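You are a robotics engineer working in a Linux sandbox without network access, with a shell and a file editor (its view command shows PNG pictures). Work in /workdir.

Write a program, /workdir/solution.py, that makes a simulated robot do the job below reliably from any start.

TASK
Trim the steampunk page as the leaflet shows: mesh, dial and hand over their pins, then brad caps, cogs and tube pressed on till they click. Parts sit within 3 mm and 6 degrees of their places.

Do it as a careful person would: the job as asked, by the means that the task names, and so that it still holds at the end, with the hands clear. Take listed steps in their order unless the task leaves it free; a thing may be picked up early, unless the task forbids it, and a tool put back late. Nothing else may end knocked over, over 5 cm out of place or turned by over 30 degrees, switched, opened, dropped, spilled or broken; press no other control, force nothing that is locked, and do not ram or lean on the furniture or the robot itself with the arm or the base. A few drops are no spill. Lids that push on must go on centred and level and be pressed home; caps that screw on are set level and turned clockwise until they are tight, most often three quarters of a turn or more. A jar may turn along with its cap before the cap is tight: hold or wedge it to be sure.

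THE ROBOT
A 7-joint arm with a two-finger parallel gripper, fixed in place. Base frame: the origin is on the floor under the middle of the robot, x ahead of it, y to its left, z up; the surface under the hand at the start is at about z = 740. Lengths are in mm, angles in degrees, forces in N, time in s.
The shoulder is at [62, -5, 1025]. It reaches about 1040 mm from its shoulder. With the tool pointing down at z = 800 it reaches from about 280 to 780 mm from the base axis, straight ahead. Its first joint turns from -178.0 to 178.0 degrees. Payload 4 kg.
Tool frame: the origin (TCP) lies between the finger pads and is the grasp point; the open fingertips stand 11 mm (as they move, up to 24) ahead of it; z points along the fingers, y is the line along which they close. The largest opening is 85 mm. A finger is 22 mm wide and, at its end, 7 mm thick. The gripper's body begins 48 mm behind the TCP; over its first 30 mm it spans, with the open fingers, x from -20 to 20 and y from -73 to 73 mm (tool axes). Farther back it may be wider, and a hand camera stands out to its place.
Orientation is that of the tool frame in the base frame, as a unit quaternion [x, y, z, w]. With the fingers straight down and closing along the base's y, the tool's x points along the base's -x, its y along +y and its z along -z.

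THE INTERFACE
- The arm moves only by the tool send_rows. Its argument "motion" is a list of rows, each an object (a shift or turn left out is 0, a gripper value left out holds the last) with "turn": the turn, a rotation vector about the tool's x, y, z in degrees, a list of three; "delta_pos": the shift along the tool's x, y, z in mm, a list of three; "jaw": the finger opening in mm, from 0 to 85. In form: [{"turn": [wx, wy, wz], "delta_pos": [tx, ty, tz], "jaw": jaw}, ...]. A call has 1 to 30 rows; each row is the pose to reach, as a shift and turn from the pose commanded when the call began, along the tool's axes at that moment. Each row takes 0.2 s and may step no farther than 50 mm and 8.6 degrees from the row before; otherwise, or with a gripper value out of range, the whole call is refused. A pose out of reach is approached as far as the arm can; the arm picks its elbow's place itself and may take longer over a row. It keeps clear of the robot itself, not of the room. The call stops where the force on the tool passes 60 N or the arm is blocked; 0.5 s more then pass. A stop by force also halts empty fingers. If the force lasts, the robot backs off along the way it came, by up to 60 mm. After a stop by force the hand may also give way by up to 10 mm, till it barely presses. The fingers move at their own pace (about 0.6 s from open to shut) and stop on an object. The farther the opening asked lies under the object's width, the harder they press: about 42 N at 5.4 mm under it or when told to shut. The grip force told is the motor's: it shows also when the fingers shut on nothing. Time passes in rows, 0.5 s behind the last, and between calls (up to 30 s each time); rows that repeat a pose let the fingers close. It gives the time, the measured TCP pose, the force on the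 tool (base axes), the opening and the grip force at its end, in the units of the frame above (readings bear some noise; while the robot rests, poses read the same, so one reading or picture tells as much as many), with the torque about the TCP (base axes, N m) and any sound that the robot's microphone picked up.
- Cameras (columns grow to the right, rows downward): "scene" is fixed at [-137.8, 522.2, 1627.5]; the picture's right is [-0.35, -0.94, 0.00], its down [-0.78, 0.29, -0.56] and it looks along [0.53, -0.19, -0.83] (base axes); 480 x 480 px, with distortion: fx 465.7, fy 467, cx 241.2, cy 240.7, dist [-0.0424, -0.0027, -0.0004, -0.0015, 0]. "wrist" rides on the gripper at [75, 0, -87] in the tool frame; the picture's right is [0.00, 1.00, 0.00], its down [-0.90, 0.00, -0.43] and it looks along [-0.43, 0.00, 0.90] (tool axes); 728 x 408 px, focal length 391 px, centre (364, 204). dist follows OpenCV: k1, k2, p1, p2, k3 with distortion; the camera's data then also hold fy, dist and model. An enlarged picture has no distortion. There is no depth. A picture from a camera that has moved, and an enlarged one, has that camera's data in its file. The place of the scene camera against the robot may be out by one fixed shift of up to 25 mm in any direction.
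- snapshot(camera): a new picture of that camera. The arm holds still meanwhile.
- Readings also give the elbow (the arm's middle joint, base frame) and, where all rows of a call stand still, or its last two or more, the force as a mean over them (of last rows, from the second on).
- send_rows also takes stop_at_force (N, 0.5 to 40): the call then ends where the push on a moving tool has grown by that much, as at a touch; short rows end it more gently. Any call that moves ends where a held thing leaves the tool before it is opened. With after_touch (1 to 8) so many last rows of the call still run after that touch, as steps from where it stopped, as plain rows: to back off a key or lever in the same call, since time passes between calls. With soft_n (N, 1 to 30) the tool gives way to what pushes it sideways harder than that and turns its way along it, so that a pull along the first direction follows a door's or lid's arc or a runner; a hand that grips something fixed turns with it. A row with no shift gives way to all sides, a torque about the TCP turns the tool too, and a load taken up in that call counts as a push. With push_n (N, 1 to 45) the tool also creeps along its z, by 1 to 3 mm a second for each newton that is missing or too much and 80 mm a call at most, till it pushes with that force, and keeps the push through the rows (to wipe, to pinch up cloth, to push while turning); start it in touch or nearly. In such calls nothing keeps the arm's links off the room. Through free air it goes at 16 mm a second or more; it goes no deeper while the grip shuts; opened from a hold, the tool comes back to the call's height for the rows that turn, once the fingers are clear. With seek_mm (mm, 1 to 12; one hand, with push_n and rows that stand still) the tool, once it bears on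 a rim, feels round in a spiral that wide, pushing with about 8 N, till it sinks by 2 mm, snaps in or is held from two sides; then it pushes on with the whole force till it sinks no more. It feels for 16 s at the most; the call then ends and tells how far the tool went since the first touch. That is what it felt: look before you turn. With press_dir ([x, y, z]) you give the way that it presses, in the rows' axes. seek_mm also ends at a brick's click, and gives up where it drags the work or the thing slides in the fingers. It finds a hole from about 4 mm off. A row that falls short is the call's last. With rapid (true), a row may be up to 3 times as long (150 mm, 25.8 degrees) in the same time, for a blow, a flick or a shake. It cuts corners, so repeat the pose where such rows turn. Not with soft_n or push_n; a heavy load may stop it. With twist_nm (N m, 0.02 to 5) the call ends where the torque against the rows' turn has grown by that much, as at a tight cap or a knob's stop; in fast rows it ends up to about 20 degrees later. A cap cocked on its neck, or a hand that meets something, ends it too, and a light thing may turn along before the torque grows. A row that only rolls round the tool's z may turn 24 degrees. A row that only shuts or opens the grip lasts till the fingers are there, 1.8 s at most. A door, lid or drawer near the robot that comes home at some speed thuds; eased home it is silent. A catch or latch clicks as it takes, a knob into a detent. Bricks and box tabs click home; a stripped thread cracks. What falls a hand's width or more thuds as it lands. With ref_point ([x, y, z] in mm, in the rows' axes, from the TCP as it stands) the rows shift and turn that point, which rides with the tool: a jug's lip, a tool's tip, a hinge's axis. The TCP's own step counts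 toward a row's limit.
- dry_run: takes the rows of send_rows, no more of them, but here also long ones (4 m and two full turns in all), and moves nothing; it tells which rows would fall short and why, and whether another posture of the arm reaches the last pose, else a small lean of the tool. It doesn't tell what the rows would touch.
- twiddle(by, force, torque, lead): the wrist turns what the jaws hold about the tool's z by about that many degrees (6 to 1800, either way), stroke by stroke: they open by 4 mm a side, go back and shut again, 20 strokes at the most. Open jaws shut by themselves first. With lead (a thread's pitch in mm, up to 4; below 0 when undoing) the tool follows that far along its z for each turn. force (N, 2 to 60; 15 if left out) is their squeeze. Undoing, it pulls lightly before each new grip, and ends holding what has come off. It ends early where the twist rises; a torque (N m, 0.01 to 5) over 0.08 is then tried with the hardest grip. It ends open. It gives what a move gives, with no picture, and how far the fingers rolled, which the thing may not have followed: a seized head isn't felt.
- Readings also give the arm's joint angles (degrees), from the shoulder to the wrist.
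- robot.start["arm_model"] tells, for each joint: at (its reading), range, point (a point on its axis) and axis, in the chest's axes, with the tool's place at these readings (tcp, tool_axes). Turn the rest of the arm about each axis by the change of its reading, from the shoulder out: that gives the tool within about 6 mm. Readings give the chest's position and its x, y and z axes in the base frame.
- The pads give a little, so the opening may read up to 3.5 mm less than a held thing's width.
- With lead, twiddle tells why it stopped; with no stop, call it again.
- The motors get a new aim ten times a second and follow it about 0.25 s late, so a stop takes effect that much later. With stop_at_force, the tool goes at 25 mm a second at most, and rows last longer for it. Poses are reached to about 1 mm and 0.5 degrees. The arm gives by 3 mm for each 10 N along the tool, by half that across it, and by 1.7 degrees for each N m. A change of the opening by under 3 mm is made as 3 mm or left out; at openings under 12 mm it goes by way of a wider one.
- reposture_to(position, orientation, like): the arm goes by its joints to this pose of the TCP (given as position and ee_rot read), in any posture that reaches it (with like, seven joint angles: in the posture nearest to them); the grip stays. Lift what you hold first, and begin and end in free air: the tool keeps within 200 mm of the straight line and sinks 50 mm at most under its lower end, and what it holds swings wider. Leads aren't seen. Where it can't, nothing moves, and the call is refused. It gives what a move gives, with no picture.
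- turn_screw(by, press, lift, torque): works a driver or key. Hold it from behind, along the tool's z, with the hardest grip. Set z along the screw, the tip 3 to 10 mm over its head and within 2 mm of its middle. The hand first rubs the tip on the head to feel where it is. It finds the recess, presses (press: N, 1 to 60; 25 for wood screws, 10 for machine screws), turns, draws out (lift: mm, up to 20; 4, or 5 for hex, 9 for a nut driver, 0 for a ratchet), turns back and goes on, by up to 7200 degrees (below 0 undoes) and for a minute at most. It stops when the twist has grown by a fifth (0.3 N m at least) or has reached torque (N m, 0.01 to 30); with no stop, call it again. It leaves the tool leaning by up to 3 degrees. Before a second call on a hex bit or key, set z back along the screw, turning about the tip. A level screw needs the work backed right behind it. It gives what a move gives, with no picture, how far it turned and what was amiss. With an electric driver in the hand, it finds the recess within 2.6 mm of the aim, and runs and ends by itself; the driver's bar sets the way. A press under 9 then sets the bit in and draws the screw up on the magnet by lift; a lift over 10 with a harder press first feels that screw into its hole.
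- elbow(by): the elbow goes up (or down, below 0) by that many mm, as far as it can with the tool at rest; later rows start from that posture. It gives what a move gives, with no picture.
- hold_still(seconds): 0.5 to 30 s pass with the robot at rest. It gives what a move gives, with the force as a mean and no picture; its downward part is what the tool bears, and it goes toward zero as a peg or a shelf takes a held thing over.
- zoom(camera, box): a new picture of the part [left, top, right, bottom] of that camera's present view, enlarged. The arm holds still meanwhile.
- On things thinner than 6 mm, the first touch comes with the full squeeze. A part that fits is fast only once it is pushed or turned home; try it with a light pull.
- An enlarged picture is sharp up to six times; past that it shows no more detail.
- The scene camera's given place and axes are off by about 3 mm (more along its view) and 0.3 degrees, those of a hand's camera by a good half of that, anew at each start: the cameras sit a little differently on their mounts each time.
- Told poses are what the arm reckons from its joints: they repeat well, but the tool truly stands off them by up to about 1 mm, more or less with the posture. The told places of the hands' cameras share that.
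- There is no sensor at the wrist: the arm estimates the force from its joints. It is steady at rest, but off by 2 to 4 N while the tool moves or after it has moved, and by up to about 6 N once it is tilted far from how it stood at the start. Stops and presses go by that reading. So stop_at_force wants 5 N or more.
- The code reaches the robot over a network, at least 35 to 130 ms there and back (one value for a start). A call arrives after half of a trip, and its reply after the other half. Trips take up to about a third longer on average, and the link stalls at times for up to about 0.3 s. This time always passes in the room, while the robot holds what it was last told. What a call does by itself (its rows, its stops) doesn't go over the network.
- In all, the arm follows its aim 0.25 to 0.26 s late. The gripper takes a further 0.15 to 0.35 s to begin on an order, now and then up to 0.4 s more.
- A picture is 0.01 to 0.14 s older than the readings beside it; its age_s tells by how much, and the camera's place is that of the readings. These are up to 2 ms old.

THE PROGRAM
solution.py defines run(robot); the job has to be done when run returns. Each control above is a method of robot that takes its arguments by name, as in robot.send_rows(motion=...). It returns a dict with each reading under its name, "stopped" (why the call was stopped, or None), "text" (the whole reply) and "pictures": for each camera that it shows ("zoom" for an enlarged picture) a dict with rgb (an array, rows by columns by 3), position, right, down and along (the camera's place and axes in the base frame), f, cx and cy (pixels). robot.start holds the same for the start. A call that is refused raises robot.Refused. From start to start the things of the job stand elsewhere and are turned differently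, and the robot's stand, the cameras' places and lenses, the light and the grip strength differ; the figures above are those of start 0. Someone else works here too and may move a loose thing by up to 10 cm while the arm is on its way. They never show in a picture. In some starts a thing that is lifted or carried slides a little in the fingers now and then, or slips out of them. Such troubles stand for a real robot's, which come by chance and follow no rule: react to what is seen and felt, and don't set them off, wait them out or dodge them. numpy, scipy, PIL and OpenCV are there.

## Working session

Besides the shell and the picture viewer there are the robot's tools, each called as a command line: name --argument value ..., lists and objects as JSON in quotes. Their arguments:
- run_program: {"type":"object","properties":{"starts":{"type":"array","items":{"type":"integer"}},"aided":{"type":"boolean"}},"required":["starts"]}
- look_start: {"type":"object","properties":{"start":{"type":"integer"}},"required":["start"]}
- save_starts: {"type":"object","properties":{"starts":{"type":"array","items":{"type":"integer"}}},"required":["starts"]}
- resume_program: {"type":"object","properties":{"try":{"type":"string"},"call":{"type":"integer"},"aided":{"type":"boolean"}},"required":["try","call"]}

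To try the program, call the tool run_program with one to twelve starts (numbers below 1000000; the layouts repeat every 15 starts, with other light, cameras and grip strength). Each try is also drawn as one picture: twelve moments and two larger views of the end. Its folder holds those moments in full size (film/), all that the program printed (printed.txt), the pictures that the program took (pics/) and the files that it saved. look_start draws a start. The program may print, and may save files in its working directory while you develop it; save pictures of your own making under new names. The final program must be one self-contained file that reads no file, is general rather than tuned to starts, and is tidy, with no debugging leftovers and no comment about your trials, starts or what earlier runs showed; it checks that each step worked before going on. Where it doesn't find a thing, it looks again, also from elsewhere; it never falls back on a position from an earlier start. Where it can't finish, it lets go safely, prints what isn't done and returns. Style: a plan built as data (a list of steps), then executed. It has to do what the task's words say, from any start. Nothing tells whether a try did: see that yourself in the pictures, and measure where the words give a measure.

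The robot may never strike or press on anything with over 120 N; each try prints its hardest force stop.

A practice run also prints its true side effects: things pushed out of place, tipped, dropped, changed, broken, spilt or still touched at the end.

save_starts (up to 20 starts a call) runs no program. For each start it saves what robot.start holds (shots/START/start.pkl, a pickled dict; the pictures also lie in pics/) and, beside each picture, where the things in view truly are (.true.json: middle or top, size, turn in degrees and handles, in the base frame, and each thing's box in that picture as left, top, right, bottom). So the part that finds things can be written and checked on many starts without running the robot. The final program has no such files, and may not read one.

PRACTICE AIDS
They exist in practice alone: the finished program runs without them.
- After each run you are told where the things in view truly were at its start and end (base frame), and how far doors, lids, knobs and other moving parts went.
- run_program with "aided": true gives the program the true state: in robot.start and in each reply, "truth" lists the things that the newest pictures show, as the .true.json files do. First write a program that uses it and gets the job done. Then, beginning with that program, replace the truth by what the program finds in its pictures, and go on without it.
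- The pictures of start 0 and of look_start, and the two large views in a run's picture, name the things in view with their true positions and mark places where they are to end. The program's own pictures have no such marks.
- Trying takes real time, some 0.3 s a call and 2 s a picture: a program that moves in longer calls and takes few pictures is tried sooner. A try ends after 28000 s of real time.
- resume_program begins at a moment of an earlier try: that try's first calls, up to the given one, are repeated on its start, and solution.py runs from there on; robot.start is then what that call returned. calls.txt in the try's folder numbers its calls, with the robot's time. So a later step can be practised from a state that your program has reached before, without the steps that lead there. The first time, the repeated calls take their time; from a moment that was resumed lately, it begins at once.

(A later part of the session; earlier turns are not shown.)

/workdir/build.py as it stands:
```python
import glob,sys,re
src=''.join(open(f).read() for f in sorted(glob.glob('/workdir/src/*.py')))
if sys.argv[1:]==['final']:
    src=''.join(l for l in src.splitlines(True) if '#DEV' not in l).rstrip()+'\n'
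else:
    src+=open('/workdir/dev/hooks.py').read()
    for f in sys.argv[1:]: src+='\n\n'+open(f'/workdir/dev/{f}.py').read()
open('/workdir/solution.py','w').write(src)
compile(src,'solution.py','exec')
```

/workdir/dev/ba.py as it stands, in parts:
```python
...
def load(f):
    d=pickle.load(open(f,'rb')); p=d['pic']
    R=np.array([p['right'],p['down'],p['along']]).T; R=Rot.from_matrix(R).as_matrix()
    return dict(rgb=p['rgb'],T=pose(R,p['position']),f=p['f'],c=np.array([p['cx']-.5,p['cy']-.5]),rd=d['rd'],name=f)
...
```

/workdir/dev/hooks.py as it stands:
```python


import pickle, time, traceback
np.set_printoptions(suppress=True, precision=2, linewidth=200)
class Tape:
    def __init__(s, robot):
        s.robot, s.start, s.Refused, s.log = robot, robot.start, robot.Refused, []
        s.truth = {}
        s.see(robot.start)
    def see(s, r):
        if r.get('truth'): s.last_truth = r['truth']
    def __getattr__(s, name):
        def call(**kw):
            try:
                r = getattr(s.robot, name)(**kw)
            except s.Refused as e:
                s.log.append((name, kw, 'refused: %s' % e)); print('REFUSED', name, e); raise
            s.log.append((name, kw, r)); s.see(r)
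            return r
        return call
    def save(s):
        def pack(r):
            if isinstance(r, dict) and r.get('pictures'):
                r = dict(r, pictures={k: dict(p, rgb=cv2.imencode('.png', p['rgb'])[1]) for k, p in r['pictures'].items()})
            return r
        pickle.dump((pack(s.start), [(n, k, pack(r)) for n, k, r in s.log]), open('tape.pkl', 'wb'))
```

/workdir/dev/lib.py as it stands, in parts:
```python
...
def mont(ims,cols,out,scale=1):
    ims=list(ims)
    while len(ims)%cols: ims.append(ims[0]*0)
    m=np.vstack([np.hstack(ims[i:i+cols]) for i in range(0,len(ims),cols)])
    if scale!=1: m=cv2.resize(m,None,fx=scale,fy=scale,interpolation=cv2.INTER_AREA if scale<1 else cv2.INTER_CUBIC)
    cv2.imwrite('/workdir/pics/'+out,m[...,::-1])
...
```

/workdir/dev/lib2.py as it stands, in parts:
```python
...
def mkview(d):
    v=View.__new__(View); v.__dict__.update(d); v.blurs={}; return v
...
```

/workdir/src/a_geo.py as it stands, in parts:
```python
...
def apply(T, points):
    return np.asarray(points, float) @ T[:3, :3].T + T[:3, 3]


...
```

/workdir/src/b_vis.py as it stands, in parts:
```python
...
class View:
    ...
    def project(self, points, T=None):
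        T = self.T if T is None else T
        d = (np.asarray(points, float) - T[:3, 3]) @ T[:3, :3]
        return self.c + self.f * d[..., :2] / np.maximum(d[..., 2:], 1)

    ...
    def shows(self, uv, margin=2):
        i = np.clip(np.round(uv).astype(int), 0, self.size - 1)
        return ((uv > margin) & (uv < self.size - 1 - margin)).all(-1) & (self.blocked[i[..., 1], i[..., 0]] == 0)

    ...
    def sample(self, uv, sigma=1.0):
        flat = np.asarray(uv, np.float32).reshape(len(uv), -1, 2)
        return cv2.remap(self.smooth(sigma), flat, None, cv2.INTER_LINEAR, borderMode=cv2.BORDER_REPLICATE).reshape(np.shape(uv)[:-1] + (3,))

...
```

run_program --starts '[11,5,14,9]' --aided true

```text
start 11: the program ran to its end; ended at 79 s after 63 calls; force stops 0; side effects: none; picture: runs/008_start11/film.png
truly, at the start (base frame, mm): stiffened mesh patch middle [525.0, 240.0, 758.0], turned -90.0 degrees; pocket watch dial middle [573.0, -217.0, 753.0], turned 157.0 degrees; red watch hand middle [619.0, 90.0, 745.0], turned -67.0 degrees; silver brad cap middle [477.0, -41.0, 755.0], turned 100.0 degrees; silver brad cap middle [284.0, -51.0, 747.0], turned 75.0 degrees; silver brad cap middle [301.0, 32.0, 746.0], turned 57.0 degrees; large page cog middle [434.0, 398.0, 753.0], turned -9.0 degrees; middle page cog middle [368.0, 357.0, 756.0], turned 87.0 degrees; small page cog middle [303.0, 343.0, 752.0], turned 104.0 degrees; teal glitter tube middle [603.0, 359.0, 756.0], turned 53.0 degrees; mesh-printed board page middle [460.0, 75.0, 763.0], turned -90.0 degrees; page project board middle [460.0, 75.0, 748.0], turned -90.0 degrees; page leaflet middle [787.0, 74.0, 873.0], turned -80.0 degrees
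truly, at the end (base frame, mm): stiffened mesh patch middle [525.0, 240.0, 758.0], turned -90.0 degrees; pocket watch dial middle [573.0, -217.0, 753.0], turned 157.0 degrees; red watch hand middle [619.0, 90.0, 745.0], turned -67.0 degrees; silver brad cap middle [477.0, -41.0, 755.0], turned 100.0 degrees; silver brad cap middle [284.0, -51.0, 747.0], turned 75.0 degrees; silver brad cap middle [301.0, 32.0, 746.0], turned 57.0 degrees; large page cog middle [434.0, 398.0, 753.0], turned -9.0 degrees; middle page cog middle [368.0, 357.0, 756.0], turned 87.0 degrees; small page cog middle [303.0, 343.0, 752.0], turned 104.0 degrees; teal glitter tube middle [603.0, 359.0, 756.0], turned 53.0 degrees; mesh-printed board page middle [460.0, 75.0, 763.0], turned -90.0 degrees; page project board middle [460.0, 75.0, 748.0], turned -90.0 degrees; page leaflet middle [787.0, 74.0, 873.0], turned -80.0 degrees
avel 9 0 [ 0.4  0.3  1.2  0.1 -0.3  0.1] [-14.   3. -24.  -1.  14.   5. -13.] None
travel 13 0 [ 0.4  0.5 -1.5  0.3 -0.1 -0. ] [-33.  13. -52.  -2.  49.  -5. -47.] None
   reposture [ 0.1  0.1 -0.3  0.   0.2 -0.1] [ 0.  0.  0. -0. -0.  0.  0.]
calibrated [-1.24  0.2  -1.2   0.28 -0.07 -0.1 ] [460.14  74.7  753.09] [  0.01  -0.06 -90.04] [ 0.03 -0.05  0.02 -0.02  0.09 -0.24 -0.02 -0.17  0.05 -0.1   0.19  0.06  0.11 -0.03  0.  ] [2041, 2244, 1782, 1832, 2142]
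travel 9 0 [ 0.1 -0.4 -0.8 -0.1 -0.2  0. ] [ 6. -0. 10.  0. -5.  1.  4.] None
travel 5 0 [ 1.4 -0.3  0.4 -0.1  0.1 -0.1] [ 4. -0.  5.  0. -2.  0.  2.] None
travel 5 0 [-0.   0.3 -0.1  0.2 -0.3 -0.1] [-2.  0. -2. -0.  1.  0. -1.] None
travel 5 0 [-0.6  1.3 -0.8 -0.   0.1  0.2] [-5.  0. -6. -0.  2. -0. -2.] None
travel 5 0 [ 0.9 -0.  -0.7  0.1  0.1  0.2] [-5.  0. -9. -0.  5. -0. -3.] None
travel 6 0 [-1.1  0.5  0.9 -0.1  0.1 -0.1] [-3.  0. -6.  0.  6. -0. -4.] None
travel 4 0 [ 0.  -0.2 -0.6  0.  -0.2  0. ] [-4.  0. -6. -0.  5.  0. -5.] None
travel 11 0 [-0.1 -0.2  0.5  0.1 -0.1  0.1] [  5.   0.  12.   0. -11.   1.   6.] None
travel 4 0 [ 0.3  0.3 -0.4  0.   0.   0. ] [  6.   0.  13.   0. -11.   1.   7.] None
travel 6 0 [-0.3 -0.   0.  -0.1  0.2 -0.1] [ 7. -0.  9.  1. -8. -0.  7.] None
travel 4 0 [ 0.2 -0.  -0.5 -0.2 -0.3 -0.2] [ 6.  0.  9. -0. -8.  1.  7.] None
travel 2 0 [-0.4  0.1  0.1  0.3  0.5  0.2] [ 6. -0.  8.  1. -7. -1.  7.] None
travel 4 0 [-0.1  0.6  0.  -0.1 -0.2  0.1] [ 6.  0.  9.  0. -7.  0.  7.] None
travel 3 0 [ 1.  -0.3  0.3  0.2 -0.2 -0.3] [ 4.  0.  6. -0. -5.  0.  5.] None
travel 4 0 [-0.7 -0.2  0.  -0.2  0.2  0.2] [ 3. -0.  5.  1. -4. -0.  3.] None
travel 7 0 [-0.3 -0.5  0.3 -0.1 -0.2 -0.1] [ 10.   1.  17.   0. -16.   2.  12.] None
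travel 4 0 [ 0.9 -0.2 -0.9  0.1  0.  -0.1] [ 10.   1.  17.   0. -16.   2.  12.] None
travel 8 0 [ 0.2 -0.4  0.9  0.1  0.   0.3] [ 17.   1.  22.   1. -13.  -0.  15.] None
travel 4 0 [-0.6 -0.3  0.4 -0.3  0.  -0.1] [13.  0. 16.  1. -9.  1. 10.] None
travel 5 0 [ 0.2  1.1 -0.   0.1 -0.1  0.2] [ 15.   1.  21.   1. -17.   2.  17.] None
travel 4 0 [ 0.3 -0.4  0.8 -0.1 -0.1 -0. ] [ 14.   1.  19.   1. -16.   1.  15.] None
travel 5 0 [-0.2  0.2  0.4  0.3  0.4 -0.1] [ 20.   1.  26.   1. -15.  -0.  18.] None
travel 4 0 [-0.1 -0.7 -0.  -0.4 -0.2  0.1] [ 16.   1.  20.   0. -10.   2.  12.] None
travel 8 0 [ 0.8  0.   0.8  0.3 -0.1  0.1] [ 13.   1.  23.   0. -20.   2.  16.] None
travel 4 0 [-0.4  0.1 -0.3 -0.1  0.  -0.3] [ 14.   1.  23.   1. -20.   2.  16.] None
t 78.5 63

start 5: the program ran to its end; ended at 81 s after 65 calls; force stops 0; side effects: none; picture: runs/008_start5/film.png
truly, at the start (base frame, mm): stiffened mesh patch middle [308.0, 647.0, 758.0], turned -45.0 degrees; pocket watch dial middle [607.0, 392.0, 753.0], turned 102.0 degrees; red watch hand middle [612.0, 468.0, 745.0], turned -40.0 degrees; silver brad cap middle [530.0, 210.0, 755.0], turned 95.0 degrees; silver brad cap middle [491.0, 195.0, 755.0], turned 126.0 degrees; silver brad cap middle [433.0, 311.0, 755.0], turned -141.0 degrees; large page cog middle [176.0, 665.0, 756.0], turned -110.0 degrees; middle page cog middle [133.0, 510.0, 753.0], turned 15.0 degrees; small page cog middle [57.0, 613.0, 752.0], turned -172.0 degrees; teal glitter tube middle [282.0, 812.0, 747.0], turned 148.0 degrees; mesh-printed board page middle [378.0, 484.0, 763.0], turned -45.0 degrees; page project board middle [378.0, 484.0, 748.0], turned -45.0 degrees
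truly, at the end (base frame, mm): stiffened mesh patch middle [308.0, 647.0, 758.0], turned -45.0 degrees; pocket watch dial middle [607.0, 392.0, 753.0], turned 102.0 degrees; red watch hand middle [612.0, 468.0, 745.0], turned -40.0 degrees; silver brad cap middle [530.0, 210.0, 755.0], turned 95.0 degrees; silver brad cap middle [491.0, 195.0, 755.0], turned 126.0 degrees; silver brad cap middle [433.0, 311.0, 755.0], turned -141.0 degrees; large page cog middle [176.0, 665.0, 756.0], turned -110.0 degrees; small page cog middle [57.0, 613.0, 752.0], turned -172.0 degrees; teal glitter tube middle [282.0, 812.0, 747.0], turned 148.0 degrees; mesh-printed board page middle [378.0, 484.0, 763.0], turned -45.0 degrees; page project board middle [378.0, 484.0, 748.0], turned -45.0 degrees; page leaflet middle [639.0, 683.0, 873.0], turned -28.0 degrees
-8.   3. -32.  -1.  26.   5. -10.] None
travel 14 0 [-0.8  0.  -0.2  0.1  0.2 -0.1] [-28.  15. -59.  -2.  60.   0. -43.] None
   reposture [ 0.8  0.  -0.   0.3 -0.   0. ] [-1.  0. -2. -0.  2. -0. -2.]
calibrated [-0.51  1.54  0.15  0.08  0.   -0.07] [378.31 484.78 753.12] [  0.05  -0.02 -45.1 ] [-0.17 -0.05  0.08  0.33  0.26  0.01 -0.   -0.09 -0.03 -0.64 -0.3  -0.11  0.21  0.22  0.05] [2052, 2287, 1807, 1877, 2057]
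travel 9 0 [-1.1 -1.6  0.1 -0.5  0.1 -0. ] [ 0. -1.  4.  3. -4. -2.  1.] None
travel 5 0 [ 0.5 -0.4  0.6  0.1  0.   0. ] [ 1. -0.  2.  0. -1.  0.  1.] None
travel 5 0 [ 0.   0.4  0.4  0.3 -0.4 -0.1] [ 1.  0.  2. -0. -1.  0.  1.] None
travel 5 0 [-0.1  0.6 -0.3 -0.2  0.  -0. ] [ 0. -0.  1.  0. -1. -0.  0.] None
travel 4 0 [ 0.2  0.5 -0.5  0.   0.3  0.3] [ 0. -0.  1.  0. -1. -0.  0.] None
travel 5 0 [-0.8  0.1  0.8  0.   0.  -0.1] [ 1. -0.  3.  0. -3. -0.  1.] None
travel 4 0 [ 0.   0.1 -1.1 -0.2  0.1 -0.1] [ 2. -0.  3.  0. -3. -0.  2.] None
travel 12 0 [-0.7  0.8  1.7 -0.1 -0.4  0.2] [  3.   1.  21.  -1. -21.   2.   4.] None
travel 4 0 [ 0.   0.1 -0.2 -0.1 -0.2  0.1] [  4.   0.  20.  -0. -20.   2.   6.] None
travel 4 0 [ 0.1  0.7  1.  -0.1  0.3 -0. ] [  8.   0.  18.   1. -16.   1.   9.] None
travel 4 0 [ 0.  -0.7 -0.5 -0.2 -0.3 -0. ] [  7.   1.  19.  -0. -17.   2.   8.] None
travel 4 0 [-0.7  0.3  0.9  0.3  0.1 -0. ] [ 12.   1.  19.   1. -17.   1.  15.] None
travel 4 0 [ 0.4  0.4 -0.6 -0.2  0.1 -0.1] [ 12.   1.  19.   0. -16.   1.  14.] None
travel 5 0 [-0.5  0.1  1.1 -0.  -0.2  0.2] [  7.   1.  21.   0. -19.   2.   8.] None
travel 4 0 [ 0.1  0.1 -0.6  0.1 -0.1 -0.2] [  8.   1.  21.   0. -19.   2.   9.] None
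travel 7 0 [ 0.2 -1.1  0.5  0.2  0.3  0.1] [ 14.   1.  20.   1. -17.   1.  16.] None
travel 4 0 [0.2 0.2 0.3 0.3 0.  0.2] [ 13.   1.  20.   0. -17.   2.  14.] None
travel 7 0 [-0.4 -0.6 -0.  -0.3  0.1 -0.2] [  7.   1.  25.   1. -23.   1.   8.] None
travel 4 0 [ 0.3  0.5 -1.  -0.2 -0.1 -0.2] [  6.   1.  27.   0. -25.   2.   8.] None
travel 2 0 [ 0.2 -0.8  1.6  0.3 -0.   0. ] [ 10.   1.  26.   1. -24.   3.  12.] None
travel 4 0 [-0.1 -0.1 -0.7 -0.2 -0.1  0.1] [ 11.   1.  27.   1. -24.   3.  13.] None
travel 5 0 [ 0.2  0.8  0.7  0.1 -0.1  0.3] [ 20.   2.  29.   1. -25.   4.  23.] None
travel 4 0 [-0.2 -0.1 -0.1  0.1 -0.1 -0.2] [ 20.   2.  29.   1. -24.   4.  23.] None
travel 2 0 [ 0.4  0.4 -0.8 -0.   0.1  0.1] [ 18.   2.  29.   1. -24.   4.  21.] None
travel 4 0 [-0.9 -0.9  1.3 -0.2 -0.  -0.1] [ 19.   2.  30.   1. -25.   4.  21.] None
t 80.6 65

start 14: the program ran to its end; ended at 77 s after 65 calls; force stops 0; side effects: none; picture: runs/008_start14/film.png
truly, at the start (base frame, mm): stiffened mesh patch middle [272.0, 612.0, 758.0], turned -45.0 degrees; pocket watch dial middle [551.0, 396.0, 753.0], turned -50.0 degrees; red watch hand middle [521.0, 454.0, 753.0], turned -36.0 degrees; silver brad cap middle [376.0, 221.0, 755.0], turned 126.0 degrees; silver brad cap middle [354.0, 250.0, 755.0], turned 58.0 degrees; silver brad cap middle [284.0, 279.0, 746.0], turned 98.0 degrees; large page cog middle [168.0, 462.0, 756.0], turned 40.0 degrees; middle page cog middle [18.0, 544.0, 752.0], turned -131.0 degrees; small page cog middle [83.0, 654.0, 747.0], turned 41.0 degrees; teal glitter tube middle [184.0, 759.0, 752.0], turned 160.0 degrees
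truly, at the end (base frame, mm): stiffened mesh patch middle [272.0, 612.0, 758.0], turned -45.0 degrees; pocket watch dial middle [551.0, 396.0, 753.0], turned -50.0 degrees; red watch hand middle [521.0, 454.0, 753.0], turned -36.0 degrees; silver brad cap middle [376.0, 221.0, 755.0], turned 126.0 degrees; silver brad cap middle [354.0, 250.0, 755.0], turned 58.0 degrees; silver brad cap middle [284.0, 279.0, 746.0], turned 98.0 degrees; large page cog middle [168.0, 462.0, 756.0], turned 40.0 degrees; middle page cog middle [18.0, 544.0, 752.0], turned -131.0 degrees; small page cog middle [83.0, 654.0, 747.0], turned 41.0 degrees; teal glitter tube middle [184.0, 759.0, 752.0], turned 160.0 degrees; mesh-printed board page middle [343.0, 449.0, 763.0], turned -45.0 degrees; page project board middle [343.0, 449.0, 748.0], turned -45.0 degrees; page leaflet middle [499.0, 752.0, 873.0], turned -62.0 degrees
7.   5. -23.] None
travel 9 0 [ 0.2 -0.8 -0.  -0.3  0.1  0.1] [-13.   5. -36.  -0.  27.   7. -15.] None
travel 14 0 [-0.  -1.  -0.6  0.2  0.2  0.1] [-32.  18. -63.  -1.  65.   1. -53.] None
   reposture [ 0.  -0.1  0.3 -0.1  0.1 -0.2] [-2.  0. -3. -0.  2. -1. -1.]
calibrated [ 0.05 -0.43 -3.35  0.12 -0.02  0.04] [342.84 448.93 753.1 ] [ -0.01   0.   -44.92] [ 0.21  0.05 -0.04 -0.18 -0.18  0.12 -0.05  0.02 -0.05  0.01  0.06 -0.17  0.03 -0.01  0.15] [2046, 2196, 1711, 1776, 2102]
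travel 9 0 [-0.2 -0.6 -0.4  0.2 -0.  -0.1] [ 1.  0.  4. -0. -3.  1.  1.] None
travel 5 0 [ 1.   1.  -0.1  0.1 -0.1  0.4] [ 2.  0.  3. -0. -2.  1.  1.] None
travel 5 0 [-0.2 -0.5 -0.4 -0.1  0.2 -0.1] [ 1. -0.  2.  0. -1.  0.  1.] None
travel 5 0 [-0.1 -0.5  0.8  0.1 -0.3 -0.3] [-0.  0. -1. -0.  1.  0. -0.] None
travel 5 0 [-0.7  0.3 -0.4 -0.1  0.1  0.2] [-0. -0. -1.  0.  1. -0. -0.] None
travel 6 0 [ 0.7 -0.  -0.5  0.   0.   0.2] [ 2. -0.  4. -0. -5.  0.  3.] None
travel 4 0 [-0.6 -0.4  0.6  0.1  0.1 -0.3] [ 0. -0.  3. -0. -3.  0.  1.] None
travel 3 0 [ 1.   0.4 -1.5  0.   0.   0.1] [ 0.  0.  1. -1. -1.  1.  0.] None
travel 4 0 [-0.1 -0.8  0.4 -0.1  0.   0.1] [ 1. -0.  3.  0. -2. -0.  1.] None
travel 1 0 [-0.2  0.6  0.5  0.1 -0.   0.1] [ 0.  0.  1. -0. -1.  0.  1.] None
travel 4 0 [-0.2 -0.1 -0.3  0.   0.   0.1] [ 1. -0.  1.  0. -1.  0.  1.] None
travel 6 0 [ 0.8  0.7  0.2  0.2  0.3 -0.3] [ 3.  0.  6. -0. -5.  0.  4.] None
travel 4 0 [-0.4 -0.   0.3  0.  -0.2 -0.1] [ 2. -0.  5. -0. -5.  0.  2.] None
travel 5 0 [ 1.1 -0.9  0.1 -0.5 -0.  -0. ] [ 3. -0.  5.  1. -4. -1.  3.] None
travel 4 0 [-0.3  0.3 -0.5  0.2  0.1  0.1] [ 4. -0.  5.  0. -4.  0.  4.] None
travel 5 0 [-0.6 -0.2  0.1  0.1  0.2  0.1] [-4.  0. -5. -0.  5.  0. -4.] None
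travel 4 0 [ 0.5 -0.1 -0.1  0.   0.1 -0.3] [-4.  0. -5. -0.  5.  0. -5.] None
travel 14 0 [ 0.1  0.3 -0.1 -0.3 -0.2  0.2] [ 10.   1.  20.   0. -18.   2.  12.] None
travel 4 0 [ 0.2  1.  -0.2 -0.2  0.  -0.3] [  8.   1.  20.   1. -18.   1.  10.] None
travel 7 0 [-0.3 -2.1  0.   0.2  0.1  0.3] [ 15.   1.  21.   1. -17.   1.  16.] None
travel 4 0 [ 0.7  0.4 -0.2  0.2  0.1  0.1] [ 16.   1.  21.   0. -17.   2.  18.] None
travel 1 0 [ 0.1 -0.1  0.7 -0.3 -0.2  0.1] [ 18.   1.  23.   1. -17.   1.  18.] None
travel 4 0 [-0.1  0.8  0.3 -0.   0.3 -0.1] [ 16.   1.  22.   1. -18.   1.  18.] None
travel 6 0 [ 0.7 -0.9  0.6  0.2 -0.4 -0.1] [ 11.   1.  21.  -0. -18.   2.  13.] None
travel 4 0 [-0.4  0.6 -0.3 -0.2  0.3 -0.2] [  9.   1.  21.   1. -19.   1.  11.] None
t 77.4 65

start 9: the program ran to its end; ended at 84 s after 66 calls; force stops 0; side effects: none; picture: runs/008_start9/film.png
truly, at the start (base frame, mm): stiffened mesh patch middle [237.0, 647.0, 758.0], turned -45.0 degrees; pocket watch dial middle [526.0, 441.0, 753.0], turned 152.0 degrees; red watch hand middle [489.0, 376.0, 753.0], turned -43.0 degrees; silver brad cap middle [187.0, 373.0, 746.0], turned 23.0 degrees; silver brad cap middle [480.0, 299.0, 755.0], turned 127.0 degrees; silver brad cap middle [433.0, 319.0, 755.0], turned 180.0 degrees; large page cog middle [37.0, 576.0, 756.0], turned -136.0 degrees; middle page cog middle [11.0, 653.0, 747.0], turned 143.0 degrees; small page cog middle [114.0, 465.0, 754.0], turned 72.0 degrees; teal glitter tube middle [235.0, 829.0, 747.0], turned 177.0 degrees; mesh-printed board page middle [308.0, 484.0, 763.0], turned -45.0 degrees; page project board middle [308.0, 484.0, 748.0], turned -45.0 degrees
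truly, at the end (base frame, mm): stiffened mesh patch middle [237.0, 647.0, 758.0], turned -45.0 degrees; pocket watch dial middle [526.0, 441.0, 753.0], turned 152.0 degrees; red watch hand middle [489.0, 376.0, 753.0], turned -43.0 degrees; silver brad cap middle [187.0, 373.0, 746.0], turned 23.0 degrees; silver brad cap middle [480.0, 299.0, 755.0], turned 127.0 degrees; silver brad cap middle [433.0, 319.0, 755.0], turned 180.0 degrees; large page cog middle [37.0, 576.0, 756.0], turned -136.0 degrees; small page cog middle [114.0, 465.0, 754.0], turned 72.0 degrees; mesh-printed board page middle [308.0, 484.0, 763.0], turned -45.0 degrees; page project board middle [308.0, 484.0, 748.0], turned -45.0 degrees
0 [ 0.1 -0.4  0.   0.1  0.1 -0.1] [-13.   5. -37.  -1.  28.   7. -14.] None
travel 14 0 [ 0.1  0.2 -1.2 -0.1  0.1 -0. ] [-32.  19. -64.  -1.  67.   1. -53.] None
   reposture [-0.   0.1  0.1 -0.3  0.1  0.1] [-2.  0. -3.  0.  2. -1. -2.]
calibrated [ 0.31 -0.31  1.7   0.18 -0.18  0.03] [306.95 485.03 752.99] [ -0.06   0.09 -45.02] [-0.1  -0.44 -0.15  0.03  0.12  0.19 -0.04  0.16  0.2   0.07  0.01 -0.12  0.03 -0.08 -0.04] [2093, 2253, 1800, 1891, 2121]
travel 9 0 [ 0.2  1.2 -0.5  0.2 -0.  -0.4] [ 2.  0.  5. -1. -3.  1.  2.] None
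travel 5 0 [ 1.   1.1 -0.4  0.1 -0.1  0.1] [ 2.  0.  4. -0. -2.  1.  1.] None
travel 5 0 [ 0.2  0.5  0.4  0.1 -0.1  0.1] [ 2.  0.  3. -0. -1.  0.  1.] None
travel 5 0 [-0.1  0.2  0.8 -0.2  0.1  0.1] [ 0. -0.  1.  0. -0. -0.  0.] None
travel 4 0 [-0.5  0.2 -1.5  0.1  0.1 -0. ] [-0. -0.  0. -0. -0.  0.  0.] None
travel 6 0 [-0.5  0.8  0.8 -0.  -0.1 -0. ] [ 1.  0.  3. -0. -2.  0.  1.] None
travel 4 0 [ 1.  -0.6 -0.3 -0.1  0.   0.1] [ 1. -0.  2.  0. -2.  0.  1.] None
travel 12 0 [-0.2  0.8  0.9 -0.  -0.4  0. ] [  8.   1.  19.  -0. -31.   2.  19.] None
travel 4 0 [-0.3  0.2  0.4 -0.   0.2 -0. ] [  6.   0.  13.   1. -22.   1.  15.] None
travel 7 0 [-0.5 -0.5 -1.2  0.2 -0.   0. ] [  9.   0.  15.   0. -13.   1.  10.] None
travel 4 0 [ 0.6 -0.3  0.6  0.2 -0.   0. ] [  9.   0.  16.   0. -14.   1.  10.] None
travel 6 0 [-0.8  0.5 -0.6 -0.1 -0.3  0.4] [  5.   0.  11.  -0. -10.   1.   6.] None
travel 4 0 [ 1.  -0.2 -0.6 -0.3  0.2 -0.3] [  4.  -0.  12.   1. -11.  -0.   5.] None
travel 6 0 [ 0.6 -0.4 -0.7 -0.1  0.2  0.1] [ 6. -0. 10.  0. -8.  0.  7.] None
travel 4 0 [-1.   0.5 -0.3  0.3 -0.1 -0.2] [ 7.  0. 10.  0. -9.  1.  9.] None
travel 3 0 [-0.2 -0.1 -0.3  0.1 -0.2 -0. ] [ 10.   0.  13.   0. -11.   1.  11.] None
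travel 4 0 [ 0.1  0.6 -0.2 -0.3  0.2 -0.2] [  9.  -0.  12.   1. -11.   0.  10.] None
travel 5 0 [-1.2 -0.2  0.1  0.2  0.   0.3] [  6.   0.  11.   0. -10.   1.   7.] None
travel 4 0 [ 0.5  0.2  0.3  0.1 -0.1 -0.1] [ 3.  0. 10. -0. -9.  1.  3.] None
travel 2 0 [-0.3 -0.9  0.5 -0.2  0.2  0.1] [ 5. -0. 11.  1. -9. -0.  6.] None
travel 4 0 [ 0.7  0.4 -0.9 -0.1  0.1  0.1] [ 7. -0. 11.  0. -9.  0.  8.] None
travel 2 0 [-0.6  0.3 -0.1  0.1 -0.2 -0.2] [ 7.  0. 10.  0. -8.  1.  8.] None
travel 4 0 [-0.2 -0.1  0.3  0.3  0.2 -0.2] [  6.   0.  11.   0. -10.   1.   8.] None
travel 2 0 [-0.1  0.2  0.5 -0.2 -0.2  0.2] [  6.   0.  12.   0. -10.   0.   7.] None
travel 4 0 [-0.1 -0.3 -0.4 -0.4  0.4  0. ] [  8.  -0.  12.   1. -10.  -0.   9.] None
t 83.7 66
```

```bash
cd /workdir; cat >> dev/hooks.py <<'E'
import builtins
_log = []
def print(*a):
    _log.append(' '.join(map(str, a)))
    open('log.txt', 'w').write('\n'.join(_log) + '\n')
E
python build.py collect
```

```text
(no output)
```

run_program --starts '[15,16,17,18,19,21,22,23,25,27,28]' --aided true

```text
start 15: the program ran to its end; ended at 80 s after 64 calls; force stops 0; side effects: none; picture: runs/009_start15/film.png
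truly, at the start (base frame, mm): stiffened mesh patch middle [308.0, 576.0, 758.0], turned -45.0 degrees; pocket watch dial middle [688.0, 269.0, 750.0], turned -66.0 degrees; red watch hand middle [594.0, 278.0, 753.0], turned 61.0 degrees; silver brad cap middle [377.0, 234.0, 755.0], turned -11.0 degrees; silver brad cap middle [544.0, 173.0, 755.0], turned -108.0 degrees; large page cog middle [237.0, 491.0, 756.0], turned 62.0 degrees; middle page cog middle [182.0, 639.0, 756.0], turned 32.0 degrees; small page cog middle [153.0, 475.0, 756.0], turned 42.0 degrees; teal glitter tube middle [269.0, 714.0, 756.0], turned 140.0 degrees
truly, at the end (base frame, mm): stiffened mesh patch middle [308.0, 576.0, 758.0], turned -45.0 degrees; pocket watch dial middle [688.0, 269.0, 750.0], turned -66.0 degrees; red watch hand middle [594.0, 278.0, 753.0], turned 61.0 degrees; silver brad cap middle [289.0, 280.0, 746.0], turned -18.0 degrees; silver brad cap middle [377.0, 234.0, 755.0], turned -11.0 degrees; silver brad cap middle [544.0, 173.0, 755.0], turned -108.0 degrees; large page cog middle [237.0, 491.0, 756.0], turned 62.0 degrees; middle page cog middle [182.0, 639.0, 756.0], turned 32.0 degrees; small page cog middle [153.0, 475.0, 756.0], turned 42.0 degrees; teal glitter tube middle [269.0, 714.0, 756.0], turned 140.0 degrees; page leaflet middle [621.0, 597.0, 873.0], turned -53.0 degrees; mesh-printed board page middle [378.0, 414.0, 763.0], turned -45.0 degrees; page project board middle [378.0, 414.0, 748.0], turned -45.0 degrees

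start 16: the program ran to its end; ended at 80 s after 65 calls; force stops 0; side effects: none; picture: runs/009_start16/film.png
truly, at the start (base frame, mm): stiffened mesh patch middle [272.0, 682.0, 758.0], turned -45.0 degrees; pocket watch dial middle [548.0, 509.0, 753.0], turned 146.0 degrees; red watch hand middle [598.0, 428.0, 753.0], turned 91.0 degrees; silver brad cap middle [168.0, 516.0, 755.0], turned 55.0 degrees; silver brad cap middle [447.0, 287.0, 755.0], turned -113.0 degrees; silver brad cap middle [482.0, 225.0, 755.0], turned -132.0 degrees; large page cog middle [377.0, 320.0, 756.0], turned -92.0 degrees; middle page cog middle [132.0, 581.0, 756.0], turned 102.0 degrees; small page cog middle [251.0, 393.0, 752.0], turned -142.0 degrees; teal glitter tube middle [209.0, 741.0, 756.0], turned -137.0 degrees; mesh-printed board page middle [343.0, 520.0, 763.0], turned -45.0 degrees; page project board middle [343.0, 520.0, 748.0], turned -45.0 degrees
truly, at the end (base frame, mm): stiffened mesh patch middle [272.0, 682.0, 758.0], turned -45.0 degrees; pocket watch dial middle [548.0, 509.0, 753.0], turned 146.0 degrees; red watch hand middle [598.0, 428.0, 753.0], turned 91.0 degrees; silver brad cap middle [168.0, 516.0, 755.0], turned 55.0 degrees; silver brad cap middle [447.0, 287.0, 755.0], turned -113.0 degrees; silver brad cap middle [482.0, 225.0, 755.0], turned -132.0 degrees; large page cog middle [377.0, 320.0, 756.0], turned -92.0 degrees; middle page cog middle [132.0, 581.0, 756.0], turned 102.0 degrees; small page cog middle [251.0, 393.0, 752.0], turned -142.0 degrees; teal glitter tube middle [209.0, 741.0, 756.0], turned -137.0 degrees; mesh-printed board page middle [343.0, 520.0, 763.0], turned -45.0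 degrees; page project board middle [343.0, 520.0, 748.0], turned -45.0 degrees

start 17: the program ran to its end; ended at 77 s after 65 calls; force stops 0; side effects: none; picture: runs/009_start17/film.png
truly, at the start (base frame, mm): stiffened mesh patch middle [272.0, 612.0, 758.0], turned -45.0 degrees; pocket watch dial middle [551.0, 367.0, 753.0], turned 84.0 degrees; red watch hand middle [638.0, 353.0, 753.0], turned 33.0 degrees; silver brad cap middle [288.0, 271.0, 746.0], turned 141.0 degrees; silver brad cap middle [371.0, 297.0, 755.0], turned -173.0 degrees; silver brad cap middle [338.0, 253.0, 755.0], turned 146.0 degrees; large page cog middle [117.0, 526.0, 756.0], turned 95.0 degrees; middle page cog middle [27.0, 591.0, 752.0], turned -79.0 degrees; small page cog middle [212.0, 628.0, 756.0], turned 121.0 degrees; teal glitter tube middle [169.0, 801.0, 747.0], turned -143.0 degrees; mesh-printed board page middle [343.0, 449.0, 763.0], turned -45.0 degrees; page project board middle [343.0, 449.0, 748.0], turned -45.0 degrees
truly, at the end (base frame, mm): stiffened mesh patch middle [272.0, 612.0, 758.0], turned -45.0 degrees; pocket watch dial middle [551.0, 367.0, 753.0], turned 84.0 degrees; red watch hand middle [638.0, 353.0, 753.0], turned 33.0 degrees; silver brad cap middle [288.0, 271.0, 746.0], turned 141.0 degrees; silver brad cap middle [435.0, 257.0, 755.0], turned -172.0 degrees; silver brad cap middle [338.0, 253.0, 755.0], turned 146.0 degrees; large page cog middle [117.0, 526.0, 756.0], turned 95.0 degrees; middle page cog middle [27.0, 591.0, 752.0], turned -79.0 degrees; small page cog middle [212.0, 628.0, 756.0], turned 121.0 degrees; teal glitter tube middle [169.0, 801.0, 747.0], turned -143.0 degrees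; mesh-printed board page middle [343.0, 449.0, 763.0], turned -45.0 degrees; page project board middle [343.0, 449.0, 748.0], turned -45.0 degrees; page leaflet middle [569.0, 700.0, 873.0], turned -62.0 degrees

start 18: the program ran to its end; ended at 76 s after 63 calls; force stops 0; side effects: none; picture: runs/009_start18/film.png
truly, at the start (base frame, mm): stiffened mesh patch middle [308.0, 576.0, 758.0], turned -45.0 degrees; pocket watch dial middle [605.0, 403.0, 751.0], turned 47.0 degrees; red watch hand middle [572.0, 297.0, 753.0], turned 21.0 degrees; silver brad cap middle [460.0, 197.0, 755.0], turned -73.0 degrees; silver brad cap middle [409.0, 247.0, 755.0], turned 106.0 degrees; silver brad cap middle [423.0, 185.0, 755.0], turned 57.0 degrees; large page cog middle [244.0, 517.0, 756.0], turned -36.0 degrees; middle page cog middle [130.0, 468.0, 756.0], turned -135.0 degrees; small page cog middle [84.0, 569.0, 753.0], turned -5.0 degrees; teal glitter tube middle [306.0, 731.0, 751.0], turned -126.0 degrees
truly, at the end (base frame, mm): stiffened mesh patch middle [308.0, 576.0, 758.0], turned -45.0 degrees; pocket watch dial middle [605.0, 403.0, 751.0], turned 47.0 degrees; red watch hand middle [572.0, 297.0, 753.0], turned 21.0 degrees; silver brad cap middle [460.0, 197.0, 755.0], turned -73.0 degrees; silver brad cap middle [409.0, 247.0, 755.0], turned 106.0 degrees; silver brad cap middle [423.0, 185.0, 755.0], turned 57.0 degrees; large page cog middle [244.0, 517.0, 756.0], turned -36.0 degrees; middle page cog middle [130.0, 468.0, 756.0], turned -135.0 degrees; small page cog middle [84.0, 569.0, 753.0], turned -5.0 degrees; teal glitter tube middle [306.0, 731.0, 751.0], turned -126.0 degrees; mesh-printed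 board page middle [378.0, 414.0, 763.0], turned -45.0 degrees; page project board middle [378.0, 414.0, 748.0], turned -45.0 degrees; page leaflet middle [605.0, 636.0, 873.0], turned -49.0 degrees

start 19: the program ran to its end; ended at 64 s after 61 calls; force stops 0; side effects: none; picture: runs/009_start19/film.png
truly, at the start (base frame, mm): stiffened mesh patch middle [525.0, 190.0, 758.0], turned -90.0 degrees; pocket watch dial middle [606.0, -275.0, 753.0], turned 153.0 degrees; red watch hand middle [558.0, -199.0, 753.0], turned -14.0 degrees; silver brad cap middle [296.0, 71.0, 746.0], turned -36.0 degrees; silver brad cap middle [302.0, 12.0, 746.0], turned 114.0 degrees; silver brad cap middle [347.0, -282.0, 755.0], turned 88.0 degrees; large page cog middle [413.0, -131.0, 756.0], turned 22.0 degrees; middle page cog middle [494.0, 332.0, 756.0], turned 161.0 degrees; small page cog middle [296.0, 153.0, 747.0], turned -10.0 degrees; teal glitter tube middle [567.0, 266.0, 756.0], turned -38.0 degrees; mesh-printed board page middle [460.0, 25.0, 763.0], turned -90.0 degrees; page project board middle [460.0, 25.0, 748.0], turned -90.0 degrees; page leaflet middle [793.0, -51.0, 873.0], turned -82.0 degrees
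truly, at the end (base frame, mm): stiffened mesh patch middle [525.0, 190.0, 758.0], turned -90.0 degrees; pocket watch dial middle [606.0, -275.0, 753.0], turned 153.0 degrees; red watch hand middle [558.0, -199.0, 753.0], turned -14.0 degrees; silver brad cap middle [296.0, 71.0, 746.0], turned -36.0 degrees; silver brad cap middle [302.0, 12.0, 746.0], turned 114.0 degrees; silver brad cap middle [347.0, -282.0, 755.0], turned 88.0 degrees; large page cog middle [413.0, -131.0, 756.0], turned 22.0 degrees; middle page cog middle [494.0, 332.0, 756.0], turned 161.0 degrees; small page cog middle [296.0, 153.0, 747.0], turned -10.0 degrees; teal glitter tube middle [567.0, 266.0, 756.0], turned -38.0 degrees; mesh-printed board page middle [460.0, 25.0, 763.0], turned -90.0 degrees; page project board middle [460.0, 25.0, 748.0], turned -90.0 degrees

start 21: the program ran to its end; ended at 78 s after 66 calls; force stops 0; side effects: none; picture: runs/009_start21/film.png
truly, at the start (base frame, mm): stiffened mesh patch middle [272.0, 682.0, 758.0], turned -45.0 degrees; pocket watch dial middle [519.0, 479.0, 753.0], turned -148.0 degrees; red watch hand middle [610.0, 440.0, 753.0], turned 49.0 degrees; silver brad cap middle [475.0, 218.0, 755.0], turned 174.0 degrees; silver brad cap middle [405.0, 415.0, 755.0], turned 93.0 degrees; silver brad cap middle [438.0, 325.0, 755.0], turned -148.0 degrees; large page cog middle [166.0, 556.0, 756.0], turned -171.0 degrees; middle page cog middle [103.0, 687.0, 756.0], turned -108.0 degrees; small page cog middle [124.0, 755.0, 752.0], turned 138.0 degrees; teal glitter tube middle [202.0, 789.0, 756.0], turned -132.0 degrees
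truly, at the end (base frame, mm): stiffened mesh patch middle [272.0, 682.0, 758.0], turned -45.0 degrees; pocket watch dial middle [519.0, 479.0, 753.0], turned -148.0 degrees; red watch hand middle [610.0, 440.0, 753.0], turned 49.0 degrees; silver brad cap middle [475.0, 218.0, 755.0], turned 174.0 degrees; silver brad cap middle [405.0, 415.0, 755.0], turned 93.0 degrees; silver brad cap middle [438.0, 325.0, 755.0], turned -148.0 degrees; large page cog middle [166.0, 556.0, 756.0], turned -171.0 degrees; middle page cog middle [103.0, 687.0, 756.0], turned -108.0 degrees; small page cog middle [124.0, 755.0, 752.0], turned 138.0 degrees; teal glitter tube middle [202.0, 789.0, 756.0], turned -132.0 degrees; mesh-printed board page middle [343.0, 520.0, 763.0], turned -45.0 degrees; page project board middle [343.0, 520.0, 748.0], turned -45.0 degrees

start 22: the program ran to its end; ended at 79 s after 64 calls; force stops 0; side effects: none; picture: runs/009_start22/film.png
truly, at the start (base frame, mm): stiffened mesh patch middle [237.0, 576.0, 758.0], turned -45.0 degrees; pocket watch dial middle [612.0, 268.0, 751.0], turned -128.0 degrees; red watch hand middle [570.0, 355.0, 753.0], turned 101.0 degrees; silver brad cap middle [387.0, 164.0, 755.0], turned -107.0 degrees; silver brad cap middle [403.0, 212.0, 755.0], turned 11.0 degrees; silver brad cap middle [354.0, 273.0, 755.0], turned 137.0 degrees; large page cog middle [60.0, 448.0, 755.0], turned 162.0 degrees; middle page cog middle [31.0, 563.0, 756.0], turned 9.0 degrees; small page cog middle [143.0, 601.0, 756.0], turned -9.0 degrees; teal glitter tube middle [138.0, 705.0, 747.0], turned -126.0 degrees
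truly, at the end (base frame, mm): stiffened mesh patch middle [237.0, 576.0, 758.0], turned -45.0 degrees; pocket watch dial middle [612.0, 268.0, 751.0], turned -128.0 degrees; red watch hand middle [570.0, 355.0, 753.0], turned 101.0 degrees; silver brad cap middle [387.0, 164.0, 755.0], turned -107.0 degrees; silver brad cap middle [403.0, 212.0, 755.0], turned 11.0 degrees; silver brad cap middle [354.0, 273.0, 755.0], turned 137.0 degrees; large page cog middle [60.0, 448.0, 755.0], turned 162.0 degrees; middle page cog middle [31.0, 563.0, 756.0], turned 9.0 degrees; small page cog middle [143.0, 601.0, 756.0], turned -9.0 degrees; teal glitter tube middle [138.0, 705.0, 747.0], turned -126.0 degrees; mesh-printed board page middle [308.0, 414.0, 763.0], turned -45.0 degrees; page project board middle [308.0, 414.0, 748.0], turned -45.0 degrees; page leaflet middle [497.0, 673.0, 873.0], turned -51.0 degrees

start 23: the program ran to its end; ended at 74 s after 64 calls; force stops 0; side effects: none; picture: runs/009_start23/film.png
truly, at the start (base frame, mm): stiffened mesh patch middle [308.0, 576.0, 758.0], turned -45.0 degrees; pocket watch dial middle [543.0, 345.0, 753.0], turned -45.0 degrees; red watch hand middle [632.0, 315.0, 753.0], turned 104.0 degrees; silver brad cap middle [426.0, 246.0, 755.0], turned -68.0 degrees; silver brad cap middle [535.0, 116.0, 746.0], turned 142.0 degrees; silver brad cap middle [345.0, 225.0, 746.0], turned -162.0 degrees; large page cog middle [109.0, 455.0, 753.0], turned 156.0 degrees; middle page cog middle [191.0, 436.0, 756.0], turned -160.0 degrees; small page cog middle [158.0, 648.0, 752.0], turned -143.0 degrees; teal glitter tube middle [274.0, 731.0, 754.0], turned -126.0 degrees; mesh-printed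 board page middle [378.0, 414.0, 763.0], turned -45.0 degrees; page project board middle [378.0, 414.0, 748.0], turned -45.0 degrees
truly, at the end (base frame, mm): stiffened mesh patch middle [308.0, 576.0, 758.0], turned -45.0 degrees; pocket watch dial middle [543.0, 345.0, 753.0], turned -45.0 degrees; red watch hand middle [632.0, 315.0, 753.0], turned 104.0 degrees; silver brad cap middle [426.0, 246.0, 755.0], turned -68.0 degrees; silver brad cap middle [535.0, 116.0, 746.0], turned 142.0 degrees; silver brad cap middle [345.0, 225.0, 746.0], turned -162.0 degrees; large page cog middle [109.0, 455.0, 753.0], turned 156.0 degrees; middle page cog middle [191.0, 436.0, 756.0], turned -160.0 degrees; small page cog middle [158.0, 648.0, 752.0], turned -143.0 degrees; teal glitter tube middle [274.0, 731.0, 754.0], turned -126.0 degrees; mesh-printed board page middle [378.0, 414.0, 763.0], turned -45.0 degrees; page project board middle [378.0, 414.0, 748.0], turned -45.0 degrees

start 25: the program ran to its end; ended at 84 s after 64 calls; force stops 0; side effects: none; picture: runs/009_start25/film.png
truly, at the start (base frame, mm): stiffened mesh patch middle [525.0, 340.0, 758.0], turned -90.0 degrees; pocket watch dial middle [609.0, -12.0, 752.0], turned -14.0 degrees; red watch hand middle [575.0, -110.0, 753.0], turned -114.0 degrees; silver brad cap middle [334.0, -57.0, 755.0], turned -107.0 degrees; silver brad cap middle [435.0, 30.0, 755.0], turned -115.0 degrees; silver brad cap middle [395.0, 29.0, 755.0], turned -4.0 degrees; large page cog middle [431.0, 460.0, 756.0], turned 2.0 degrees; middle page cog middle [359.0, 477.0, 756.0], turned -54.0 degrees; small page cog middle [362.0, 389.0, 756.0], turned -179.0 degrees; teal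 glitter tube middle [561.0, 462.0, 756.0], turned -19.0 degrees; mesh-printed board page middle [460.0, 175.0, 763.0], turned -90.0 degrees; page project board middle [460.0, 175.0, 748.0], turned -90.0 degrees
truly, at the end (base frame, mm): stiffened mesh patch middle [525.0, 340.0, 758.0], turned -90.0 degrees; pocket watch dial middle [609.0, -12.0, 752.0], turned -14.0 degrees; red watch hand middle [575.0, -110.0, 753.0], turned -114.0 degrees; silver brad cap middle [334.0, -57.0, 755.0], turned -107.0 degrees; silver brad cap middle [435.0, 30.0, 755.0], turned -115.0 degrees; silver brad cap middle [395.0, 29.0, 755.0], turned -4.0 degrees; large page cog middle [431.0, 460.0, 756.0], turned 2.0 degrees; middle page cog middle [359.0, 477.0, 756.0], turned -54.0 degrees; small page cog middle [362.0, 389.0, 756.0], turned -179.0 degrees; teal glitter tube middle [561.0, 462.0, 756.0], turned -19.0 degrees; mesh-printed board page middle [460.0, 175.0, 763.0], turned -90.0 degrees; page project board middle [460.0, 175.0, 748.0], turned -90.0 degrees; page leaflet middle [804.0, 188.0, 873.0], turned -84.0 degrees

start 27: the program ran to its end; ended at 78 s after 64 calls; force stops 0; side effects: none; picture: runs/009_start27/film.png
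truly, at the start (base frame, mm): stiffened mesh patch middle [272.0, 541.0, 758.0], turned -45.0 degrees; pocket watch dial middle [644.0, 283.0, 753.0], turned 113.0 degrees; red watch hand middle [435.0, 508.0, 749.0], turned 24.0 degrees; silver brad cap middle [384.0, 237.0, 755.0], turned -25.0 degrees; silver brad cap middle [344.0, 201.0, 755.0], turned 133.0 degrees; silver brad cap middle [446.0, 100.0, 755.0], turned -31.0 degrees; large page cog middle [111.0, 378.0, 752.0], turned -46.0 degrees; middle page cog middle [146.0, 563.0, 756.0], turned 122.0 degrees; small page cog middle [91.0, 459.0, 756.0], turned 34.0 degrees; teal glitter tube middle [179.0, 676.0, 752.0], turned -27.0 degrees; mesh-printed board page middle [343.0, 378.0, 763.0], turned -45.0 degrees; page project board middle [343.0, 378.0, 748.0], turned -45.0 degrees
truly, at the end (base frame, mm): stiffened mesh patch middle [272.0, 541.0, 758.0], turned -45.0 degrees; pocket watch dial middle [644.0, 283.0, 753.0], turned 113.0 degrees; red watch hand middle [435.0, 508.0, 749.0], turned 24.0 degrees; silver brad cap middle [384.0, 237.0, 755.0], turned -25.0 degrees; silver brad cap middle [344.0, 201.0, 755.0], turned 133.0 degrees; silver brad cap middle [446.0, 100.0, 755.0], turned -31.0 degrees; large page cog middle [111.0, 378.0, 752.0], turned -46.0 degrees; middle page cog middle [146.0, 563.0, 756.0], turned 122.0 degrees; small page cog middle [91.0, 459.0, 756.0], turned 34.0 degrees; teal glitter tube middle [179.0, 676.0, 752.0], turned -27.0 degrees; mesh-printed board page middle [343.0, 378.0, 763.0], turned -45.0 degrees; page project board middle [343.0, 378.0, 748.0], turned -45.0 degrees; page leaflet middle [641.0, 545.0, 873.0], turned -44.0 degrees

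start 28: the program ran to its end; ended at 72 s after 63 calls; force stops 0; side effects: none; picture: runs/009_start28/film.png
truly, at the start (base frame, mm): stiffened mesh patch middle [237.0, 718.0, 758.0], turned -45.0 degrees; pocket watch dial middle [509.0, 454.0, 753.0], turned 36.0 degrees; red watch hand middle [604.0, 473.0, 744.0], turned -57.0 degrees; silver brad cap middle [402.0, 296.0, 755.0], turned -166.0 degrees; silver brad cap middle [407.0, 465.0, 755.0], turned -155.0 degrees; silver brad cap middle [192.0, 438.0, 746.0], turned 146.0 degrees; large page cog middle [90.0, 557.0, 754.0], turned 62.0 degrees; middle page cog middle [134.0, 663.0, 756.0], turned 81.0 degrees; small page cog middle [149.0, 598.0, 756.0], turned -67.0 degrees; teal glitter tube middle [107.0, 824.0, 747.0], turned 62.0 degrees; mesh-printed board page middle [308.0, 555.0, 763.0], turned -45.0 degrees; page project board middle [308.0, 555.0, 748.0], turned -45.0 degrees
truly, at the end (base frame, mm): stiffened mesh patch middle [237.0, 718.0, 758.0], turned -45.0 degrees; pocket watch dial middle [509.0, 454.0, 753.0], turned 36.0 degrees; red watch hand middle [604.0, 473.0, 744.0], turned -57.0 degrees; silver brad cap middle [402.0, 296.0, 755.0], turned -166.0 degrees; silver brad cap middle [407.0, 465.0, 755.0], turned -155.0 degrees; silver brad cap middle [192.0, 438.0, 746.0], turned 146.0 degrees; large page cog middle [90.0, 557.0, 754.0], turned 62.0 degrees; middle page cog middle [134.0, 663.0, 756.0], turned 81.0 degrees; small page cog middle [149.0, 598.0, 756.0], turned -67.0 degrees; teal glitter tube middle [107.0, 824.0, 747.0], turned 62.0 degrees; page leaflet middle [592.0, 733.0, 873.0], turned -38.0 degrees; mesh-printed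 board page middle [308.0, 555.0, 763.0], turned -45.0 degrees; page project board middle [308.0, 555.0, 748.0], turned -45.0 degrees
```

```bash
cd /workdir; cat >> dev/lib2.py <<'E'
def dataset():
    out={}
    for f in sorted(glob.glob('/workdir/runs/00[89]_start*/data.pkl')):
        d=pickle.load(open(f,'rb')); n=int(f.split('start')[1].split('/')[0])
        d['cal']=[mkview(v) for v in d['cal']]; d['survey']=[mkview(v) for v in d['survey']]
        d['close']=[(a,t,[mkview(v) for v in vs]) for a,t,vs in d['close']]
        out[n]=d
    return out
def ortho(v,page,x0,x1,y0,y1,res=1.,z=-4):
    X,Y=np.meshgrid(np.arange(x0,x1,res),np.arange(y1,y0,-res))
    uv=v.project(apply(page,np.stack([X,Y,X*0+z],-1)))
    return v.sample(uv,.5),v.shows(uv)
E
cat > dev/t5.py <<'E'
exec(open('/workdir/dev/lib2.py').read())
D=dataset(); ims=[]
for n in map(int,sys.argv[1:]):
    d=D[n]; acc=np.zeros((520,980,3)); best=np.zeros((520,980))
    for v in d['survey']:
        im,ok=ortho(v,d['page'],-490,490,-250,270)
        w=cv2.distanceTransform(ok.astype(np.uint8),cv2.DIST_L2,3); k=w>best; acc[k]=im[k]; best=np.maximum(best,w)
    ims.append(acc.astype(np.uint8))
mont(ims,2,'m0.png')
E
python dev/t5.py 11 5 14 9 27 28
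```

```text
(no output)
```

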